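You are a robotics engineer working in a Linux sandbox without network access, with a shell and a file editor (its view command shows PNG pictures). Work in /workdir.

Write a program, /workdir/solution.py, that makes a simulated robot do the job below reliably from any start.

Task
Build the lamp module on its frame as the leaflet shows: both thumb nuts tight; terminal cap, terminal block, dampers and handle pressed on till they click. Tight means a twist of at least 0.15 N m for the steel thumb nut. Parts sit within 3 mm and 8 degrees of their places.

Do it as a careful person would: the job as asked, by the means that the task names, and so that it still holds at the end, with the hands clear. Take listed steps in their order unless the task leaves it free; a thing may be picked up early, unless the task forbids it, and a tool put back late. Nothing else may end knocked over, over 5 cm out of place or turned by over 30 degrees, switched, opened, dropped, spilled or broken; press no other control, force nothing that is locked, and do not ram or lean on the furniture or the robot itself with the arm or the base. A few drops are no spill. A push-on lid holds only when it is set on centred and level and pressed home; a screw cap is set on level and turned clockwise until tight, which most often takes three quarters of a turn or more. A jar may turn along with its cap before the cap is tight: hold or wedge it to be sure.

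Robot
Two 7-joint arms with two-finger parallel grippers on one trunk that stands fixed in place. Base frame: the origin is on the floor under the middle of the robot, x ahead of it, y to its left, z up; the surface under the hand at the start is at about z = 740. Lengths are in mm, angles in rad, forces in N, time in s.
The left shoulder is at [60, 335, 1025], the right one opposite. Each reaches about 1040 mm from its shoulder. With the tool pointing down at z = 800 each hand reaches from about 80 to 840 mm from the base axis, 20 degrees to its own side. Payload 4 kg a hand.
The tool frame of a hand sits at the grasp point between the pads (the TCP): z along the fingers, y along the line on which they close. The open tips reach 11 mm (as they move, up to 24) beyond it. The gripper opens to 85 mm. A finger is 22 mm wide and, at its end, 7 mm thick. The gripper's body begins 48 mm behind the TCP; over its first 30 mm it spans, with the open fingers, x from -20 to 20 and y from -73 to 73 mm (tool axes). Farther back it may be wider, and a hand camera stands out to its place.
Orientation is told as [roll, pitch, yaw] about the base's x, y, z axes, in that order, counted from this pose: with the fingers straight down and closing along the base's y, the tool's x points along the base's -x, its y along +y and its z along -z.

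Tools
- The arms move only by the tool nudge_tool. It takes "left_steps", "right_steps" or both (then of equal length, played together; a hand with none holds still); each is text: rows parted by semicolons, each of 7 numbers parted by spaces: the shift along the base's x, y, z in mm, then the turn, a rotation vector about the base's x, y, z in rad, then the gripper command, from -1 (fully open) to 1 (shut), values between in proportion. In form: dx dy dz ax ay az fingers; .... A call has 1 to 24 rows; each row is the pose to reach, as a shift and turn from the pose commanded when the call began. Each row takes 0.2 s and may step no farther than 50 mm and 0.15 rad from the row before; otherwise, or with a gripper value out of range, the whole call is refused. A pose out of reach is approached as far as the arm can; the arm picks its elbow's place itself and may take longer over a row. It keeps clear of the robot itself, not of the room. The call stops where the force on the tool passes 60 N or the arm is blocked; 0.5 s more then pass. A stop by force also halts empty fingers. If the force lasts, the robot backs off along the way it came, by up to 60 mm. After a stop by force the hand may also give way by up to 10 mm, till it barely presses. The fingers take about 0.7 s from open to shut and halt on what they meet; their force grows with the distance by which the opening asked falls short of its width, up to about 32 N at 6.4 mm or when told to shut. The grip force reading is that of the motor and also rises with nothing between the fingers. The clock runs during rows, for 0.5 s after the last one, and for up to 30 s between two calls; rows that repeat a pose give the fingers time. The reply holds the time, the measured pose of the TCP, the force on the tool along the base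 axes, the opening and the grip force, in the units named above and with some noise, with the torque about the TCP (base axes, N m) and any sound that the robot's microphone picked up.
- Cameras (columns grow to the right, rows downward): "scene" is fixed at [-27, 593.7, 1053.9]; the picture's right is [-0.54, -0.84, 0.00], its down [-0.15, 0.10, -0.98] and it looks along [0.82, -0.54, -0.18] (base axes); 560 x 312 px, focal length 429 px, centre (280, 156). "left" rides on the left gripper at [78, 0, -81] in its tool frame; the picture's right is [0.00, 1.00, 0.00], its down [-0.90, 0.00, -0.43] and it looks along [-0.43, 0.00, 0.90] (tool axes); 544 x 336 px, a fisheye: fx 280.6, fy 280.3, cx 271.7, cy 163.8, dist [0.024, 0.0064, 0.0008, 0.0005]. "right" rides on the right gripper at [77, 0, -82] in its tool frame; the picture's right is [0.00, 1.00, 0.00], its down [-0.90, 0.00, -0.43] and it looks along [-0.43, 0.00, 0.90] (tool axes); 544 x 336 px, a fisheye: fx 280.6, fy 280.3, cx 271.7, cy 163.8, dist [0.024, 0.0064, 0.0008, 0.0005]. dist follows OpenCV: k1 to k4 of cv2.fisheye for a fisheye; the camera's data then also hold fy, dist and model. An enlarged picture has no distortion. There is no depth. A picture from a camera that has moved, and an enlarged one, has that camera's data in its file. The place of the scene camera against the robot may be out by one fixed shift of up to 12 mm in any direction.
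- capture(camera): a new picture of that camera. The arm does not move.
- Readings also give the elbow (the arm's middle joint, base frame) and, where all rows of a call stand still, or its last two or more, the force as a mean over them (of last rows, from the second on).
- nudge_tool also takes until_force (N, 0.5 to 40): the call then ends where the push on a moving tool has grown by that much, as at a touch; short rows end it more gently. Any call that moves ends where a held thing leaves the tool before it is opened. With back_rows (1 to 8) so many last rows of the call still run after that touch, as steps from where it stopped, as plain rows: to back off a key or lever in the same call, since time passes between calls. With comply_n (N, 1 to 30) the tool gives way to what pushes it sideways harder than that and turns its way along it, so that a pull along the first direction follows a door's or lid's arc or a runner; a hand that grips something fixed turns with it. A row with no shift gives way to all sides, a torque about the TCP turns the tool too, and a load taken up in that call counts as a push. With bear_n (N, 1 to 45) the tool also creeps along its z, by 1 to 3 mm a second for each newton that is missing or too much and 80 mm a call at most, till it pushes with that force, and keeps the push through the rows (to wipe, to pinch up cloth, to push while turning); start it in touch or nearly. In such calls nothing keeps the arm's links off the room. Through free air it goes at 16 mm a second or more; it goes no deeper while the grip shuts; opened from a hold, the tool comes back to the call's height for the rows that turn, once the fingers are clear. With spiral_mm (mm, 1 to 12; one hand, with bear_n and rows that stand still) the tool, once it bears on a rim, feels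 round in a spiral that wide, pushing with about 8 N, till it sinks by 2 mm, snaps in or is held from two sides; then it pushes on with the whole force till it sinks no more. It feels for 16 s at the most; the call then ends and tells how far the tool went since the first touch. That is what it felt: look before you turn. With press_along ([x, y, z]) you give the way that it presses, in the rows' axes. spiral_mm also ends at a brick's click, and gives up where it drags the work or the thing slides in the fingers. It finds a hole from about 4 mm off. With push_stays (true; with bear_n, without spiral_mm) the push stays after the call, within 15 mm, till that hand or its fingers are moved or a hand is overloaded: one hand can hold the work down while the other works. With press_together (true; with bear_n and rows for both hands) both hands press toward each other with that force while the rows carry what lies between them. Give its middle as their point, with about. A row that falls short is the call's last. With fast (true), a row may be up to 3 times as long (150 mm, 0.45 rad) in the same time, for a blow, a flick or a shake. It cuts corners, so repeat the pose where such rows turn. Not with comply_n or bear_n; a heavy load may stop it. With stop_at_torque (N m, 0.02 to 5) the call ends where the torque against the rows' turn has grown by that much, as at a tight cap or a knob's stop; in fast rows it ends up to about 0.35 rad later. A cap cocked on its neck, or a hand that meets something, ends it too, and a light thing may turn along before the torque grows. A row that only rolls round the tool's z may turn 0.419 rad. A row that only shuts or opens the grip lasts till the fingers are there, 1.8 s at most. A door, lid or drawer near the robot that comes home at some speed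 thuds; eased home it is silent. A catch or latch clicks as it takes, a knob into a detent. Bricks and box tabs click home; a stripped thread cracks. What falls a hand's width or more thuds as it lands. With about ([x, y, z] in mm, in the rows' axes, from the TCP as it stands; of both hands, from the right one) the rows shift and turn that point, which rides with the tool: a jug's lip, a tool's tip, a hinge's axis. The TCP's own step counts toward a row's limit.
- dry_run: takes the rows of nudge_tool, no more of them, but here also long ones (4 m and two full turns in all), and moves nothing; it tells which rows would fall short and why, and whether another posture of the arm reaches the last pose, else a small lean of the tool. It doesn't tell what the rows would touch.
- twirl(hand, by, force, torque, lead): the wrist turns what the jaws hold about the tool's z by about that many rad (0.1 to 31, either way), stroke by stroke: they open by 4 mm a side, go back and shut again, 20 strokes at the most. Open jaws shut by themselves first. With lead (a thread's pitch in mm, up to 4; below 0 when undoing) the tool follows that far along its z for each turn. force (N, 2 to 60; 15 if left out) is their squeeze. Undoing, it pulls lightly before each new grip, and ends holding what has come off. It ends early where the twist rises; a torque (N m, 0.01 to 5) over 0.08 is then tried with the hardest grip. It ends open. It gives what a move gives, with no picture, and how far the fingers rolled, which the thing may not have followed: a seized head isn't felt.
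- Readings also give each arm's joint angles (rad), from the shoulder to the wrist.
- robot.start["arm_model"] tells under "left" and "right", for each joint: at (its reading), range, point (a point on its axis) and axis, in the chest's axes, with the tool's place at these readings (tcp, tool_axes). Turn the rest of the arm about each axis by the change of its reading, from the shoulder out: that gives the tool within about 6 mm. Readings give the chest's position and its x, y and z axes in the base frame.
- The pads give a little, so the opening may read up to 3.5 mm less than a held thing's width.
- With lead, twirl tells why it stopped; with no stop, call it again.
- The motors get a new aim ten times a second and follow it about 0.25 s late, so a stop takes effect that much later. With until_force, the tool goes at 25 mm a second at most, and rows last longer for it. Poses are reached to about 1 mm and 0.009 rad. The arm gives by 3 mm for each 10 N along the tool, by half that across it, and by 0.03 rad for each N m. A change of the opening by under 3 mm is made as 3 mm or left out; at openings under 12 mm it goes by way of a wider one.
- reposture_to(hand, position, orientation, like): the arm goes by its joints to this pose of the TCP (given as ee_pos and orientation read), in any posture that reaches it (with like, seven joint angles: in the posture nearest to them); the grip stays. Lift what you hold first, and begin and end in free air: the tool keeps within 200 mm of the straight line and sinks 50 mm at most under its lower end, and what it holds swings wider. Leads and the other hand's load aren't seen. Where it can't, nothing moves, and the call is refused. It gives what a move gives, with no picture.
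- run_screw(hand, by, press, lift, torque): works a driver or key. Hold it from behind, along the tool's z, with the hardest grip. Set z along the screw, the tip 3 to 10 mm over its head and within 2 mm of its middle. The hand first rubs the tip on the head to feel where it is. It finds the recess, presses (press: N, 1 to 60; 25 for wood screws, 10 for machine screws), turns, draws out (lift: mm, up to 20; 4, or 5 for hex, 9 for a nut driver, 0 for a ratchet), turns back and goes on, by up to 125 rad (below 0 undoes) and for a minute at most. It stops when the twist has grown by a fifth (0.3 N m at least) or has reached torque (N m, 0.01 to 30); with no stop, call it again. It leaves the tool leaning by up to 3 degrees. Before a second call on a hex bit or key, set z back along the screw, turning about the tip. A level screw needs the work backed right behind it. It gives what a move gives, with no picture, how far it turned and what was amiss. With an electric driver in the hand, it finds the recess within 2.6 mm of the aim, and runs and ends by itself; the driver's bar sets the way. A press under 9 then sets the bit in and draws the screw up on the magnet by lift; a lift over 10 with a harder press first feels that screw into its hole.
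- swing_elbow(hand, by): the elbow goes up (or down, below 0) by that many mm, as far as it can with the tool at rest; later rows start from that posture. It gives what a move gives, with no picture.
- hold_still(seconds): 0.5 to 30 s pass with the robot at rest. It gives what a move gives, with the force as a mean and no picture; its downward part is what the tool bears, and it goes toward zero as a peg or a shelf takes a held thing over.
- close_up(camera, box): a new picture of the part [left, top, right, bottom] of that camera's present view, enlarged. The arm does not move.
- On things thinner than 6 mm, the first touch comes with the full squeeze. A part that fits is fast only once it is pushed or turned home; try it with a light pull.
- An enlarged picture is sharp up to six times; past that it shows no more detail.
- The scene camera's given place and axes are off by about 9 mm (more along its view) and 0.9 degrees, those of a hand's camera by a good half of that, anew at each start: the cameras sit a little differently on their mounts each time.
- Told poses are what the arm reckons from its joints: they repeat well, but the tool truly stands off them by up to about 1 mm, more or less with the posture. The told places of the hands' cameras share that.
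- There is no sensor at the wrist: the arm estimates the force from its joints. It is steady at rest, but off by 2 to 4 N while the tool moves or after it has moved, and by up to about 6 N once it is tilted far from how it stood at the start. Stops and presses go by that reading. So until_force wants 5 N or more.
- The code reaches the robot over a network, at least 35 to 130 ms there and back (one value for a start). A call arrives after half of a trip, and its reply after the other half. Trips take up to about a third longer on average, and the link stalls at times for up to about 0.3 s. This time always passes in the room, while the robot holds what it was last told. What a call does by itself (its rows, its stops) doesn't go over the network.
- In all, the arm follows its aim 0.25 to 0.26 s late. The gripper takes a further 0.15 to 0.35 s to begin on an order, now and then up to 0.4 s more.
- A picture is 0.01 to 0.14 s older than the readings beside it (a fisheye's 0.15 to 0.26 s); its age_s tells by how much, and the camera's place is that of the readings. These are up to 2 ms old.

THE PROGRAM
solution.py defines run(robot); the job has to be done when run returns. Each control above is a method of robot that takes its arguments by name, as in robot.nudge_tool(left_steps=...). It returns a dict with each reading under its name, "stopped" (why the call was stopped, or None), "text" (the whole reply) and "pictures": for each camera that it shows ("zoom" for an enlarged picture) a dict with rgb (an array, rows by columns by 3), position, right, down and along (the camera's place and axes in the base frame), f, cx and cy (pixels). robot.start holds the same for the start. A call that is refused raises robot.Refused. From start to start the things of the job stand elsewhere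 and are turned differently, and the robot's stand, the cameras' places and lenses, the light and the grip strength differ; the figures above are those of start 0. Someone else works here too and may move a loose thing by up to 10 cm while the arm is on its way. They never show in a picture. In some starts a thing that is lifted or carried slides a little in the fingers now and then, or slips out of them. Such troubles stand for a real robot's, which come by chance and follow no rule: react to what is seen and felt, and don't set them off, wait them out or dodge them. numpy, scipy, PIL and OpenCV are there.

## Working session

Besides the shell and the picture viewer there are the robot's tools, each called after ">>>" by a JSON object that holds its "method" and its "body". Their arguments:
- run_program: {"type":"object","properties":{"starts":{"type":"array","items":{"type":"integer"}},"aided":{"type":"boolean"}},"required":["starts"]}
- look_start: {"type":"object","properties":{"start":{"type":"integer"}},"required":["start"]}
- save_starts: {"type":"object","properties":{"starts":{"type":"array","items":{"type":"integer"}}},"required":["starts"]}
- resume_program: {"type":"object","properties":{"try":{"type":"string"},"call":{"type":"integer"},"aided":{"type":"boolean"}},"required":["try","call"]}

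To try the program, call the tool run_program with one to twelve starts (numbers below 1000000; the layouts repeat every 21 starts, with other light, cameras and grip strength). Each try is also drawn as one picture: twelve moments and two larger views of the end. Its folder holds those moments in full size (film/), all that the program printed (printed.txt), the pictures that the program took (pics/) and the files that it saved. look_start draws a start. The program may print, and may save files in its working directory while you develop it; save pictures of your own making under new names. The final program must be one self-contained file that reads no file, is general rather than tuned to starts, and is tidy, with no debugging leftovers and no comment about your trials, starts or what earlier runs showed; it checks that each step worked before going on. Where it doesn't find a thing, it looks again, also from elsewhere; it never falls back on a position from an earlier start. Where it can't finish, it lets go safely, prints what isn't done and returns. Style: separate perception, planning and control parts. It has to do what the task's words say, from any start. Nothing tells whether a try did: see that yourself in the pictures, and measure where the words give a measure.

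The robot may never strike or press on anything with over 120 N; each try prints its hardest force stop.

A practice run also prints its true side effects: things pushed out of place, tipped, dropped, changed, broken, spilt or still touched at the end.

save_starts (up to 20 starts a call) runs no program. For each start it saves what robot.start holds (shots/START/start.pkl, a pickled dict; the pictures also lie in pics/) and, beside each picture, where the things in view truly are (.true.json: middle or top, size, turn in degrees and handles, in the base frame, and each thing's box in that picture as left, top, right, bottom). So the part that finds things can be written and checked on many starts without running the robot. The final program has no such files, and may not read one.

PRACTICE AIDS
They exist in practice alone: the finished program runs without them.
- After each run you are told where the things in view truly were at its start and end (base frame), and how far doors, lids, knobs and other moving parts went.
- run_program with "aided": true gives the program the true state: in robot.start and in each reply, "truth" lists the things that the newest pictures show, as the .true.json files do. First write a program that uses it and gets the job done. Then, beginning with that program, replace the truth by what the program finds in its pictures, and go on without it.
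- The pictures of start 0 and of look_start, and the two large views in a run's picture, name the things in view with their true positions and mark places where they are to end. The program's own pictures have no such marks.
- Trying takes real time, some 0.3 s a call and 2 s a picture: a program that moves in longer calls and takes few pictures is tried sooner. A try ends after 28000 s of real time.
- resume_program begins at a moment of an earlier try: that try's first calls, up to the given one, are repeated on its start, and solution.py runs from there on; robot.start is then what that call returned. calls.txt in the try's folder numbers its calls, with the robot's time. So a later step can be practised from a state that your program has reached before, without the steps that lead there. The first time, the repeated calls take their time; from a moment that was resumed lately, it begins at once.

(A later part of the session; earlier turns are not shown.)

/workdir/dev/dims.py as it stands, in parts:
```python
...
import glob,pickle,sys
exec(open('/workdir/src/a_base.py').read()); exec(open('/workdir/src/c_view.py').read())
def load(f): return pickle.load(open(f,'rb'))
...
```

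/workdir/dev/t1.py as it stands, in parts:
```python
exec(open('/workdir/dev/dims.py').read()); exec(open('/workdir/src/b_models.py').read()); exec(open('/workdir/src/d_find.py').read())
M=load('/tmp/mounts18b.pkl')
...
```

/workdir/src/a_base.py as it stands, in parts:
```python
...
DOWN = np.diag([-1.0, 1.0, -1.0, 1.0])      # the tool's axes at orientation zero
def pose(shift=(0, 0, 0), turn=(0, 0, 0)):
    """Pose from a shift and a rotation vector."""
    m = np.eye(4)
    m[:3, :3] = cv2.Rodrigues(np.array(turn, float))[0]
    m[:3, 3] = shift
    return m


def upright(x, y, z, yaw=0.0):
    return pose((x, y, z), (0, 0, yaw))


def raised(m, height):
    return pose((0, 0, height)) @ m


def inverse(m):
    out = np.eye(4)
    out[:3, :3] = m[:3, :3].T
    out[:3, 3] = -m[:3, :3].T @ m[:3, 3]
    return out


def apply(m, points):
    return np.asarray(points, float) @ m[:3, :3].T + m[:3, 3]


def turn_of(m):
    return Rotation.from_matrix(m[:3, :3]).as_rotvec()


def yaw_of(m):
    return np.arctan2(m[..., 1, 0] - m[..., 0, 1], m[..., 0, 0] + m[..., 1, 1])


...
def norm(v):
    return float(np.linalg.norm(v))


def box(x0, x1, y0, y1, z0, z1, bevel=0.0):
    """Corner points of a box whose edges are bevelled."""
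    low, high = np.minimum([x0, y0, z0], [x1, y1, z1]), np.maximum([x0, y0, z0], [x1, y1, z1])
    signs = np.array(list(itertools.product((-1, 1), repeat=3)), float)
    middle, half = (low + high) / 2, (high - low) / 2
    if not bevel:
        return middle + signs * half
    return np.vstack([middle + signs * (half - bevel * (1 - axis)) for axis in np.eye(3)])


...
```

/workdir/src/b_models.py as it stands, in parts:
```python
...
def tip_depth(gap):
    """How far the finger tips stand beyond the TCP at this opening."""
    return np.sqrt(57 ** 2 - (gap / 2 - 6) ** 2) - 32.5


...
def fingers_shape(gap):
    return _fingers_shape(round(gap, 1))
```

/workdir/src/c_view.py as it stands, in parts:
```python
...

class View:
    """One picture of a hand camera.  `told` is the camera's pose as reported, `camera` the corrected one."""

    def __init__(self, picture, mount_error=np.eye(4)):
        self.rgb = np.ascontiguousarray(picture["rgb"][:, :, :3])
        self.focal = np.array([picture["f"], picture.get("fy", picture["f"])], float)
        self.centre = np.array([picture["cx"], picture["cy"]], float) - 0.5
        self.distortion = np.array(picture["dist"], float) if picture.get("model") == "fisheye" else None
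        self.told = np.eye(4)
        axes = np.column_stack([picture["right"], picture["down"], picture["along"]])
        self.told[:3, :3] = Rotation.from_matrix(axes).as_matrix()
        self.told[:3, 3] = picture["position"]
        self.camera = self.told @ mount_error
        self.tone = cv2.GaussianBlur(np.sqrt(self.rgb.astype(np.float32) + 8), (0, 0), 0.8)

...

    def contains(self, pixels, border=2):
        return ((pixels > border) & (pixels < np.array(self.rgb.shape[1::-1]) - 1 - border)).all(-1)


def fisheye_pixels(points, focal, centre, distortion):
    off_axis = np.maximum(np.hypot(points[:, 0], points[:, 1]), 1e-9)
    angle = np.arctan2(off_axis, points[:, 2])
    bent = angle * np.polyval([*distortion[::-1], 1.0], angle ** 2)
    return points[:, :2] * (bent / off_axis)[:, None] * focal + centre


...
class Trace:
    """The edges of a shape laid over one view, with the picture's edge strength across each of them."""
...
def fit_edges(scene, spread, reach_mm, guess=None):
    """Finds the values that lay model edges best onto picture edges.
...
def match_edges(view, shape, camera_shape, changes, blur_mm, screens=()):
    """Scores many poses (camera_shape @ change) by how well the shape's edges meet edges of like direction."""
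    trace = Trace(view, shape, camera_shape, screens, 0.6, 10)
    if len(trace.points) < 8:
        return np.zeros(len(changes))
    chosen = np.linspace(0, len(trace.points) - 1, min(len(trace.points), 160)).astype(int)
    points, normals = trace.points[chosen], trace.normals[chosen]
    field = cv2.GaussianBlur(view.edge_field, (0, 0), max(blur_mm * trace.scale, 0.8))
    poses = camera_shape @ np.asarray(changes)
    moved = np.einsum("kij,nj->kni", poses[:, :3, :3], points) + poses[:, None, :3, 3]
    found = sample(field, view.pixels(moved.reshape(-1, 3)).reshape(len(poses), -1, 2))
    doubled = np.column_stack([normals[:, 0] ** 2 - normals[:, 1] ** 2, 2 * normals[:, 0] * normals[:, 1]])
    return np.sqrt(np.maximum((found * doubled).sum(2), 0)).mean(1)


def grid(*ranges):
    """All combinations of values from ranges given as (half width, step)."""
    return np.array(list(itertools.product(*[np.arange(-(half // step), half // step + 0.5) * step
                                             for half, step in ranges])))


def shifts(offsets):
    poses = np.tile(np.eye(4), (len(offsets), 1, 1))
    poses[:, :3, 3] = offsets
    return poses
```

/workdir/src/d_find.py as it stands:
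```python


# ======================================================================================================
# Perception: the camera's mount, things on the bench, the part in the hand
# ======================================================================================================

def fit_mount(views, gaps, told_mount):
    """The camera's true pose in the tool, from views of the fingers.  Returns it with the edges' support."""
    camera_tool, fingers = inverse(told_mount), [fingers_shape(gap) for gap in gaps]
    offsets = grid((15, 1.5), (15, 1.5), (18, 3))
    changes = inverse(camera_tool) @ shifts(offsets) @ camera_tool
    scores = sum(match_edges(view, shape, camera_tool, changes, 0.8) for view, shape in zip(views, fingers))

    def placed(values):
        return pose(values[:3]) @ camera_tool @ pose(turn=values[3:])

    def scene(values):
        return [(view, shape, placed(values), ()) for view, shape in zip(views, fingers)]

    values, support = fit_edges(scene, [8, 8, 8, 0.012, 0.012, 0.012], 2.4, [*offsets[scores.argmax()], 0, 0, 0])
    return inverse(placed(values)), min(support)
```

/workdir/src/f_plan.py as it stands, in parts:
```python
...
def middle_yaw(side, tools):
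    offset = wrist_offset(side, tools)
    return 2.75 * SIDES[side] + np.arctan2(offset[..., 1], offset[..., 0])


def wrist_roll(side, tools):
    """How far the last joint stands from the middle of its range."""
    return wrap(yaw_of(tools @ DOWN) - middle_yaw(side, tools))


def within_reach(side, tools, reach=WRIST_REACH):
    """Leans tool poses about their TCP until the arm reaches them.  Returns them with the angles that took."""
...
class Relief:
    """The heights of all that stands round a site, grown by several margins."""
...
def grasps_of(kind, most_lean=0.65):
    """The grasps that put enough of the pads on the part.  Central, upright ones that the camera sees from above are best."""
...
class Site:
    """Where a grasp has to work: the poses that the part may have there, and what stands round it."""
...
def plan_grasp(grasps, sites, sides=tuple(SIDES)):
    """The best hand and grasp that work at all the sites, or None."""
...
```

```bash
cd /workdir && python3 - <<'EOF'
p='src/c_view.py'; s=open(p).read()
s=s.replace('''    """One picture of a hand camera.  `told` is the camera's pose as reported, `camera` the corrected one."""

    def __init__(self, picture, mount_error=np.eye(4)):
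''','''    """One picture of a hand camera, with the poses that camera and tool had for it."""

    def __init__(self, picture, told_mount, mount, gap):
''')
s=s.replace('''        self.told = np.eye(4)
        axes = np.column_stack([picture["right"], picture["down"], picture["along"]])
        self.told[:3, :3] = Rotation.from_matrix(axes).as_matrix()
        self.told[:3, 3] = picture["position"]
        self.camera = self.told @ mount_error
''','''        self.tool = told_camera(picture) @ inverse(told_mount)
        self.camera = self.tool @ mount
        self.gap = gap
''')
s=s.replace('''class View:''','''def told_camera(picture):
    axes = np.column_stack([picture["right"], picture["down"], picture["along"]])
    return pose(picture["position"], Rotation.from_matrix(axes).as_rotvec())


class View:''')
s=s.replace('''    def contains(self''','''    def screens(self, others):
        """All that may hide an edge, the fingers too, each with its pose in the camera's axes."""
        return [(shape, inverse(self.camera) @ place) for shape, place in [(fingers_shape(self.gap), self.tool), *others]]

    def contains(self''')
open(p,'w').write(s)
p='src/d_find.py'; s=open(p).read()
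s=s.replace("def fit_mount(views, gaps, told_mount):","def fit_mount(views, told_mount):").replace("[fingers_shape(gap) for gap in gaps]","[fingers_shape(view.gap) for view in views]")
s+='''

def locate(views, shape, guess, spread, others=(), search=None, about=None, reach_mm=1.5):
    """Refines a thing's pose.  Returns it with the support of its edges.

    `spread` is its doubt as three shifts and three turns in the axes `about` (the base's, at the thing, if not given);
    `search` lists such changes to be tried first.
    """
    about = pose(guess[:3, 3]) if about is None else about
    screens = [view.screens(others) for view in views]

    def placed(values):
        return about @ pose(values[:3], values[3:]) @ inverse(about) @ guess

    def scene(values):
        return [(view, shape, inverse(view.camera) @ placed(values), hiding) for view, hiding in zip(views, screens)]

    start = None
    if search is not None:
        changes = inverse(guess) @ about @ poses(search) @ inverse(about) @ guess
        start = search[sum(match_edges(*entry[:3], changes, 0.8, entry[3]) for entry in scene(np.zeros(6))).argmax()]
    values, support = fit_edges(scene, spread, reach_mm, start)
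    return placed(values), float(np.mean(support))


def plane_search(shift, turn=0.0, step=1.5, turn_step=0.05):
    """Changes of a pose that keep it on the bench."""
    x, y, yaw = grid((shift, step), (shift, step), (turn, turn_step)).T
    return np.column_stack([x, y, 0 * x, 0 * x, 0 * x, yaw])
'''
s=s.replace("shifts(offsets) @ camera_tool","poses(np.hstack([offsets, 0 * offsets])) @ camera_tool")
open(p,'w').write(s)
p='src/c_view.py'; s=open(p).read()
i=s.index("def grid(")
tail=s[i:]; s=s[:i].rstrip()+"\n"
s=s.replace("    poses = camera_shape @ np.asarray(changes)\n    moved = np.einsum(\"kij,nj->kni\", poses[:, :3, :3], points) + poses[:, None, :3, 3]","    tried = camera_shape @ changes\n    moved = points @ tried[:, :3, :3].transpose(0, 2, 1) + tried[:, None, :3, 3]").replace("reshape(len(poses), -1, 2)","reshape(len(tried), -1, 2)")
open(p,'w').write(s)
p='src/a_base.py'; s=open(p).read()
s=s.replace('''def upright(''','''def poses(values):
    """Poses from rows of three shifts and a rotation vector."""
    m = np.tile(np.eye(4), (len(values), 1, 1))
    m[:, :3, :3], m[:, :3, 3] = Rotation.from_rotvec(values[:, 3:]).as_matrix(), values[:, :3]
    return m


def upright(''')
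s=s.replace('''def box(''','''def grid(*ranges):
    """All combinations of values from ranges given as (half width, step)."""
    return np.array(list(itertools.product(*[np.arange(-(half // step), half // step + 0.5) * step
                                             for half, step in ranges])))


def box(''')
open(p,'w').write(s)
EOF
cat > src/g_arm.py <<'EOF'


# ======================================================================================================
# Control: one arm with its gripper and camera
# ======================================================================================================

class Trouble(Exception):
    """A move or a check went wrong; the step may be tried again."""


def straight_path(side, start, goal, step):
    """Tool poses along a line, turning the way round that the last joint allows and leaning where reach asks for it."""
    ends = []
    for tool in (start, goal):
        yaw = middle_yaw(side, tool) + wrist_roll(side, tool)
        ends.append([*tool[:3, 3], *turn_of(tool @ DOWN @ upright(0, 0, 0, -yaw))[:2], yaw])
    change = np.subtract(ends[1], ends[0])
    count = int(max(norm(change[:3]) / step, (norm(change[3:5]) + abs(change[5])) / 0.11)) + 1
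    path = [pose(v[:3], (*v[3:5], 0)) @ upright(0, 0, 0, v[5]) @ DOWN for v in np.linspace(*ends, count + 1)[1:]]
    return list(within_reach(side, path, WRIST_REACH + 5)[0])


class Arm:
    def __init__(self, robot, side):
        self.robot, self.side = robot, side
        self.lens = robot.start["pictures"][side]
        self.fingers = -1.0
        self._read(robot.start)
        self.told_mount = self.mount = inverse(self.tool) @ told_camera(self.lens)
        self.settled = True

    def _read(self, reply):
        turn = Rotation.from_euler("xyz", reply[self.side + "_orientation"]).as_rotvec()
        self.tool = pose(reply[self.side + "_ee_pos"], turn) @ DOWN
        self.gap = reply[self.side + "_finger_gap"]
        self.force = np.array(reply[self.side + "_ft_force"], float)
        self.torque = np.array(reply[self.side + "_ft_torque"], float)

    def call(self, control, **arguments):
        reply = getattr(self.robot, control)(**arguments)
        self._read(reply)
        self.settled = control == "hold_still"
        return reply

    def rows(self, steps, **options):
        """Plays shifts and turns (six numbers each) from where the tool stands, with the fingers as they are."""
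        text = ";".join(" ".join(f"{v:.4f}" for v in (*step, self.fingers)) for step in steps)
        return self.call("nudge_tool", **{self.side + "_steps": text}, **options)

    def follow(self, path, **options):
        """Goes through tool poses.  Returns why it stopped short, or None."""
        for first in range(0, len(path), 24):
            stopped = self.rows([(*(goal[:3, 3] - self.tool[:3, 3]), *turn_of(goal @ inverse(self.tool)))
                                 for goal in path[first:first + 24]], **options)["stopped"]
            if stopped:
                return stopped
        return None

    def move(self, *goals, step=35, **options):
        """Goes in straight lines through the goals, which have to be reached."""
        path = [self.tool]
        for goal in goals:
            path += straight_path(self.side, path[-1], goal, step)
            path.append(path[-1])
        stopped = self.follow(path[1:], **options)
        if stopped or norm(self.tool[:3, 3] - path[-1][:3, 3]) > 6:
            raise Trouble(f"the {self.side} hand was stopped on its way: {stopped}")

    def lower(self, depth, force, step=1.0):
        """Goes straight down until it touches with that force.  Returns the last reply."""
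        count = min(int(depth / step) + 1, 24)
        return self.rows([(0, 0, -depth * (k + 1) / count, 0, 0, 0) for k in range(count)], until_force=force)

    def open_to(self, gap):
        self.fingers = float(np.clip(1 - gap / 42.5, -1, 1))
        return self.rows([np.zeros(6)])

    def shut(self):
        return self.open_to(0)

    def picture(self, box):
        if not self.settled:
            self.call("hold_still", seconds=0.5)
        reply = self.robot.close_up(camera=self.side, box=[int(round(v)) for v in box])
        return reply["pictures"]["zoom"]

    def view(self, picture):
        return View(picture, self.told_mount, self.mount, self.gap)

    def look_at(self, points, margin):
        """An enlarged view that holds these points with a margin (mm) round them."""
        lens, points = self.lens, apply(inverse(self.tool @ self.mount), points)
        pixels = fisheye_pixels(points, [lens["f"], lens["fy"]], [lens["cx"], lens["cy"]], lens["dist"])
        middle = np.clip((pixels.min(0) + pixels.max(0)) / 2, [100, 45], [444, 290])
        half = np.maximum(np.ptp(pixels, axis=0) / 2 + margin * lens["f"] / norm(points.mean(0)), 45)
        half = np.maximum(half, 0.6 * half.max())
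        return self.view(self.picture([*np.maximum(middle - half, [50, 0]), *np.minimum(middle + half, [494, 336])]))

    def calibrate(self):
        """Finds how the camera sits on the hand.  Returns the support of that fit."""
        shots, told = [], []
        for gap, box in ((64, (142, 150, 402, 336)), (17, (202, 170, 342, 320))):
            self.open_to(gap)
            shots.append((self.picture(box), self.gap))
            told.append(inverse(self.tool) @ told_camera(shots[-1][0]))
        told.append(self.told_mount)
        self.told_mount = pose(np.mean([m[:3, 3] for m in told], 0), np.mean([turn_of(m) for m in told], 0))
        views = [View(picture, self.told_mount, self.told_mount, gap) for picture, gap in shots]
        self.mount, support = fit_mount(views, self.told_mount)
        return support
EOF
cat > dev/devhooks.py <<'EOF'


# ---- dev only -------------------------------------------------------------------------------------------
import pickle, time, base64
_N = [0]
def _overlay(name, views, shape, place, others):
    for k, view in enumerate(views):
        t = Trace(view, shape, inverse(view.camera) @ place, view.screens(others), 0.6, 3)
        im = view.rgb.copy()
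        for p, q in zip(t.pixels, t.support(np.zeros(len(t.pixels)))):
            x, y = p.round().astype(int); im[y, x] = (255, 0, 0) if q < .4 else (255, 255, 0)
        cv2.imwrite(f"o{_N[0]:03d}_{name}{k or ''}.jpg", im[:, :, ::-1], [cv2.IMWRITE_JPEG_QUALITY, 92])
def _shape_name(shape):
    return [k[:-6].lower() for k, v in globals().items() if v is shape and k.endswith("_SHAPE")][0]
def _f(m):
    return "(%.2f %.2f %.2f | %.3f %.3f %.3f)" % (*m[:3, 3], m[0, 2], m[1, 2], yaw_of(m))
_locate = locate
def locate(views, shape, guess, spread, others=(), **k):
    place, support = _locate(views, shape, guess, spread, others, **k)
    if _LOG_FITS[0]:
        name = _shape_name(shape)
        print(f"    fit@{_N[0]} {name} {_f(place)} d={(place[:3,3]-guess[:3,3]).round(2)} turn={turn_of(place@inverse(guess)).round(3)} s={support:.2f}")
        _overlay(name, views, shape, place, others)
        pickle.dump(dict(views=[(v.number, v.tool, v.camera, v.gap) for v in views], shape=name, guess=guess, spread=spread, place=place,
                         others=[(_shape_name(s), p) for s, p in others], about=k.get("about")), open("fits.pkl", "ab"))
    return place, support
_LOG_FITS = [True]
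_view_init = View.__init__
def _vinit(self, picture, *a):
    _view_init(self, picture, *a); self.number = picture.get("number")
View.__init__ = _vinit
class _Logged:
    def __init__(self, robot):
        self._r, self.start, self.Refused, self.t0 = robot, robot.start, robot.Refused, time.time()
    def __getattr__(self, name):
        def call(**k):
            reply = getattr(self._r, name)(**k)
            _N[0] += 1
            for p in reply.get("pictures", {}).values(): p["number"] = _N[0]
            if name not in ("close_up", "hold_still", "capture"):
                side = "left" if "left_steps" in k or k.get("hand") == "left" else "right"
                opts = {a: b for a, b in k.items() if not a.endswith("_steps")}
                extra = [l for l in reply["text"].split("\n") if not l.startswith(("left_", "right_", "t:", "chest", "truth"))]
                if opts or extra or reply["stopped"]:
                    print(f"    #{_N[0]} t={reply['t']} rt={time.time()-self.t0:.0f} {name} {opts} pos={reply[side+'_ee_pos']} F={reply[side+'_ft_force']} T={reply[side+'_ft_torque']} gap={reply[side+'_finger_gap']} {extra}")
            return reply
        return call
_run = run
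def run(robot):
    _run(_Logged(robot))
EOF
cat > dev/build.py <<'EOF'
"""build.py [extra files...]: concatenates src/*.py (+ dev add-ons) into solution.py"""
import sys,glob
s=''.join(open(f).read() for f in sorted(glob.glob('/workdir/src/*.py'))+sys.argv[1:])
open('/workdir/solution.py','w').write(s); compile(s,'solution.py','exec'); print(len(s.split('\n')),'lines')
EOF
cat > dev/x1.py <<'EOF'

# ---- experiment: first assembly with truth seeds
NAMES={'front glass':GLASS,'reflector lamp':LAMP,'vent screen':SCREEN,'clamp plate':PLATE,'steel thumb nut':NUT,'terminal cap':CAP,'air duct':DUCT,'terminal block':BLOCK,'hour counter card':CARD,'blue damper':DAMPER,'lamp handle':HANDLE}
def layout(things):
    parts=[];frame=holder=None
    for t in things:
        p=upright(*t['centre'][:2],t['foot_top_z'][0],np.radians(t['yaw']))
        if t['name']=='lamp frame': frame=p@pose((-3.5,0,0))
        elif t['name']=='slotted parts holder': holder=p
        elif t['name'] in NAMES: parts.append((NAMES[t['name']],p))
    return frame,holder,parts
def park_pose(side):
    return upright(470,430*SIDES[side],930,2.75*SIDES[side])@DOWN
def at_height(tool,z):
    return raised(tool,max(0,z-tool[2,3]))
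def run(robot):
    frame,holder,parts=layout(robot.start['truth'])
    arms={s:Arm(robot,s) for s in SIDES}
    for s,a in arms.items():
        a.move(park_pose(s)); print(s,'calibrated',a.calibrate(),(inverse(a.told_mount)@a.mount)[:3,3].round(1))
    table=740.; built=[]; last=None
    for kind,seat in STEPS:
        print('STEP',kind.name)
        i=[i for i,(k,p) in enumerate(parts) if k is kind][0]
        _,place=parts.pop(i)
        def obstacles(): return [(FRAME_SHAPE,frame),(HOLDER_SHAPE,holder)]+[(k.shape,frame@s) for k,s in built]+[(k.shape,q) for k,q in parts]
        def near(p): return [(s,q) for s,q in obstacles() if norm(q[:2,3]-p[:2,3])<130]
        drops=[0,2,4,6] if kind is PLATE else [0]
        places=np.array([raised(frame@seat@w,d) for d in drops for w in kind.turns]); ex=np.array([d*.3 for d in drops for w in kind.turns])
        sites=[Site(place@kind.turns,Relief(place,table,obstacles()),True),Site(places,Relief(frame@seat,table,obstacles()),False,ex)]
        plan=plan_grasp(grasps_of(kind),sites); g=plan.grasp; arm=arms[plan.side]
        print('  plan',plan.side,g.width,apply(g.part_tool,[0,0,tip_depth(g.width)]).round(1),'lean',round(np.arcsin(g.part_tool[2,0]),2),'cost',round(plan.cost,1))
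        if last is not None and last is not arm: last.move(at_height(last.tool,880),park_pose(last.side))
        last=arm
        place=plan.places[0]; goal=inverse(frame)@plan.places[1]
        height=kind.shape.points[:,2].max()
        arm.open_to(g.open_gap)
        hover=raised(place@g.part_tool,45)
        arm.move(at_height(arm.tool,880),at_height(hover,880),hover)
        v=arm.look_at(apply(place,kind.shape.points),10)
        place,s=locate([v],kind.shape,place,[4,4,.4,.003,.003,1e-4 if kind.is_round else .1],near(place),search=plane_search(4.5,0 if kind.is_round else .05))
        grip=within_reach(arm.side,place@g.part_tool)[0][0]
        arm.move(raised(grip,25)); arm.move(grip,step=5,until_force=10)
        arm.shut(); print('  gap',arm.gap,'err',(arm.tool[:3,3]-grip[:3,3]).round(2))
        v=arm.look_at(apply(place,kind.shape.points),4)
        place,s=locate([v],kind.shape,place,[1.5,1.5,.3,.02,.02,1e-4 if kind.is_round else .05],near(place))
        held=inverse(v.tool)@place
        print('  held vs plan',_f(g.part_tool@held))
        locate([v],kind.shape,place,[3,.5,3,.02,.1,.02],near(place),about=v.tool@pose((0,0,18)))
        carry=table+100-place[2,3]+arm.tool[2,3]
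        target=lambda up,side=(0,0): frame@pose((*side,up))@goal@inverse(held)
        drop=goal[2,3]-seat[2,3]
        above=kind.entry-drop+3
        arm.move(raised(arm.tool,15),step=5)
        arm.move(at_height(arm.tool,carry),at_height(target(0,kind.sidestep),carry),step=25)
        for stage in range(2):
            v=arm.look_at(apply(frame,FRAME_SHAPE.points),5)
            frame,s=locate([v],FRAME_SHAPE,frame,[5,5,1,.003,.003,.05],[(k.shape,frame@s) for k,s in built]+[(kind.shape,v.tool@held)],search=plane_search(4.5,.02,1.5,.02))
            if stage==0:
                arm.move(raised(target(above,kind.sidestep),20));arm.move(target(above,kind.sidestep),target(above),step=5,until_force=10)
        v=arm.look_at(apply(v.tool@held,kind.shape.points),4)
        locate([v],kind.shape,v.tool@held,[3,.5,3,.02,.1,.02],(),about=v.tool@pose((0,0,18)))
        p,s=locate([v],kind.shape,v.tool@held,[1,.5,.2,.01,.02,.01],(),about=v.tool@pose((0,0,18)))
        held=inverse(v.tool)@p
        for k in range(3):
            err=(target(above)@held)[:3,3]-(arm.tool@held)[:3,3]
            print('  align err',err.round(2))
            if norm(err[:2])<.25: break
            arm.move(target(above))
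        r=arm.lower(above+2,7)
        rel=lambda: inverse(frame@seat)@arm.tool@held
        print('  lowered to',_f(rel()),'F',arm.force)
        if kind.fastening=='click':
            for f in (20,30,40):
                r=arm.lower(max(rel()[2,3],0)+f*.3+2,f); print('  pressed',f,_f(rel()),'F',arm.force)
                if 'click' in r['text']: break
        if kind.fastening=='thread':
            for k in range(4):
                r=arm.call('twirl',hand=arm.side,by=10,force=15,lead=0.8); print('  twirled',_f(rel()),r['left_joint angles'])
                v=arm.look_at(apply(frame@seat,kind.shape.points),20)
                if 'twist' in r['text'] and 'rose' in r['text']: break
        arm.open_to(g.release_gap)
        arm.move(raised(arm.tool,12),step=4); arm.move(raised(arm.tool,33))
        v=arm.look_at(apply(frame,FRAME_SHAPE.points),5)
        built.append((kind,seat@inverse(seat)@goal@pose((0,0,-drop))))
        frame,s=locate([v],FRAME_SHAPE,frame,[5,5,1,.003,.003,.05],[(k.shape,frame@s) for k,s in built],search=plane_search(6,.1,1.5,.02))
        p,s=locate([v],kind.shape,frame@built[-1][1],[.5,.5,3,.02,.02,.02],[(FRAME_SHAPE,frame)]+[(k.shape,frame@s) for k,s in built[:-1]])
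        print('  rests at',_f(inverse(frame@built[-1][1])@p))
    last.move(at_height(last.tool,880),park_pose(last.side))
EOF
python3 dev/build.py dev/x1.py dev/devhooks.py
```

```text
1000 lines
```

>>> {"method": "run_program", "body": {"starts": [18], "aided": true}}

```text
start 18: the program crashed; ended at 505 s after 256 calls; force stops 0; side effects: relamp bulb is still touched; picture: runs/009_start18/film.png
truly, at the start (base frame, mm): lamp frame middle [658.0, 27.0, 759.0], turned -74.0 degrees; front glass middle [615.0, 191.0, 745.0], turned -55.0 degrees; vent screen middle [770.0, -110.0, 762.0], turned -8.0 degrees; vent screen middle [765.0, -144.0, 762.0], turned -8.0 degrees; reflector lamp middle [804.0, 99.0, 768.0], turned -78.0 degrees; clamp plate middle [746.0, 285.0, 747.0], turned -99.0 degrees; air duct middle [760.0, -182.0, 764.0], turned -8.0 degrees; hour counter card middle [755.0, -219.0, 762.0], turned -8.0 degrees; steel thumb nut middle [610.0, 275.0, 755.0], turned -66.0 degrees; blue damper middle [555.0, 9.0, 748.0], turned -84.0 degrees; steel thumb nut middle [673.0, 342.0, 755.0], turned -73.0 degrees; blue damper middle [578.0, -116.0, 748.0], turned -86.0 degrees; terminal cap middle [724.0, 190.0, 748.0], turned -121.0 degrees; terminal block middle [800.0, -46.0, 752.0], turned -127.0 degrees; lamp handle middle [631.0, -240.0, 759.0], turned -113.0 degrees; slotted parts holder middle [762.0, -164.0, 748.0], turned -98.0 degrees
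truly, at the end (base frame, mm): lamp frame middle [684.0, 28.0, 759.0], turned -63.0 degrees; front glass middle [682.0, 32.0, 751.0], turned -153.0 degrees; vent screen middle [714.0, 47.0, 760.0], turned -64.0 degrees; reflector lamp middle [683.0, 32.0, 788.0], turned -63.0 degrees; clamp plate middle [683.0, 31.0, 774.0], turned -63.0 degrees; air duct middle [760.0, -182.0, 764.0], turned -8.0 degrees; hour counter card middle [755.0, -219.0, 762.0], turned -8.0 degrees; steel thumb nut middle [665.0, 66.0, 785.0], turned -144.0 degrees; blue damper middle [555.0, 9.0, 748.0], turned -84.0 degrees; steel thumb nut middle [639.0, -37.0, 750.0], turned 66.0 degrees; blue damper middle [578.0, -116.0, 748.0], turned -86.0 degrees; terminal cap middle [691.0, -182.0, 748.0], turned 1.0 degrees; terminal block middle [800.0, -46.0, 752.0], turned -127.0 degrees; lamp handle middle [631.0, -240.0, 759.0], turned -113.0 degrees; slotted parts holder middle [763.0, -164.0, 748.0], turned -98.0 degrees; lamp module leaflet middle [970.0, -77.0, 873.0], turned -87.0 degrees
]
  align err [-0.79 -0.07  0.72]
    #250 t=486.2 rt=496 nudge_tool {} pos=[673.3, 30.8, 845.7] F=[-0.5, -1.0, -0.3] T=[0.18, -0.03, 0.08] gap=16.1 ["left joints allow a turn about the tool's z of: [1.92, -4.712]"]
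    #251 t=488.7 rt=500 nudge_tool {'until_force': 7} pos=[673.8, 30.8, 843.3] F=[-0.4, -1.3, 1.0] T=[0.2, -0.07, 0.0] gap=16.1 ["left joints allow a turn about the tool's z of: [1.92, -4.712]", "stopped in row 9 (left hand): the force on the tool changed by as much as was asked; the commanded pose now lies on the row's line, as far along as the tool got"]
  lowered to (0.26 -0.03 9.51 | -0.006 0.000 2.619) F [-0.4 -1.3  1. ]
    #252 t=492.9 rt=507 nudge_tool {'until_force': 20} pos=[674.9, 27.8, 840.6] F=[-3.4, -0.3, 17.4] T=[-0.11, -0.04, 0.06] gap=16.1 ["left joints allow a turn about the tool's z of: [1.92, -4.712]"]
  pressed 20 (3.71 0.42 6.79 | -0.016 -0.011 2.618) F [-3.4 -0.3 17.4]
    #253 t=497.1 rt=516 nudge_tool {'until_force': 30} pos=[674.6, 23.5, 832.8] F=[-8.5, -4.7, 29.7] T=[0.35, -0.14, -0.01] gap=16.1 ["left joints allow a turn about the tool's z of: [1.92, -4.712]"]
  pressed 30 (7.89 -0.89 -1.02 | -0.025 -0.021 2.613) F [-8.5 -4.7 29.7]
    #254 t=500.6 rt=524 nudge_tool {'until_force': 40} pos=[675.1, 23.5, 832.5] F=[-15.2, 0.0, 46.4] T=[0.52, -0.23, -0.02] gap=16.1 ["left joints allow a turn about the tool's z of: [1.92, -4.712]"]
  pressed 40 (8.11 -0.08 -1.32 | -0.027 -0.033 2.615) F [-15.2   0.   46.4]
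    #255 t=502.7 rt=528 nudge_tool {} pos=[675.0, 23.4, 833.1] F=[0.8, -2.0, -0.2] T=[0.14, 0.16, 0.04] gap=20.8 ["left joints allow a turn about the tool's z of: [1.92, -4.712]"]
    #256 t=504.8 rt=531 nudge_tool {} pos=[678.2, 23.5, 832.9] F=[-1.5, -5.4, 27.3] T=[0.24, -0.16, 0.1] gap=15.1 ["left joints allow a turn about the tool's z of: [1.92, -4.712]"]
Traceback (most recent call last):
  File "solution.py", line 999, in run
    _run(_Logged(robot))
    ~~~~^^^^^^^^^^^^^^^^
  File "solution.py", line 943, in run
    arm.move(raised(arm.tool,12),step=4); arm.move(raised(arm.tool,33))
    ~~~~~~~~^^^^^^^^^^^^^^^^^^^^^^^^^^^^
  File "solution.py", line 817, in move
    raise Trouble(f"the {self.side} hand was stopped on its way: {stopped}")
<run_path>.Trouble: the left hand was stopped on its way: None
```

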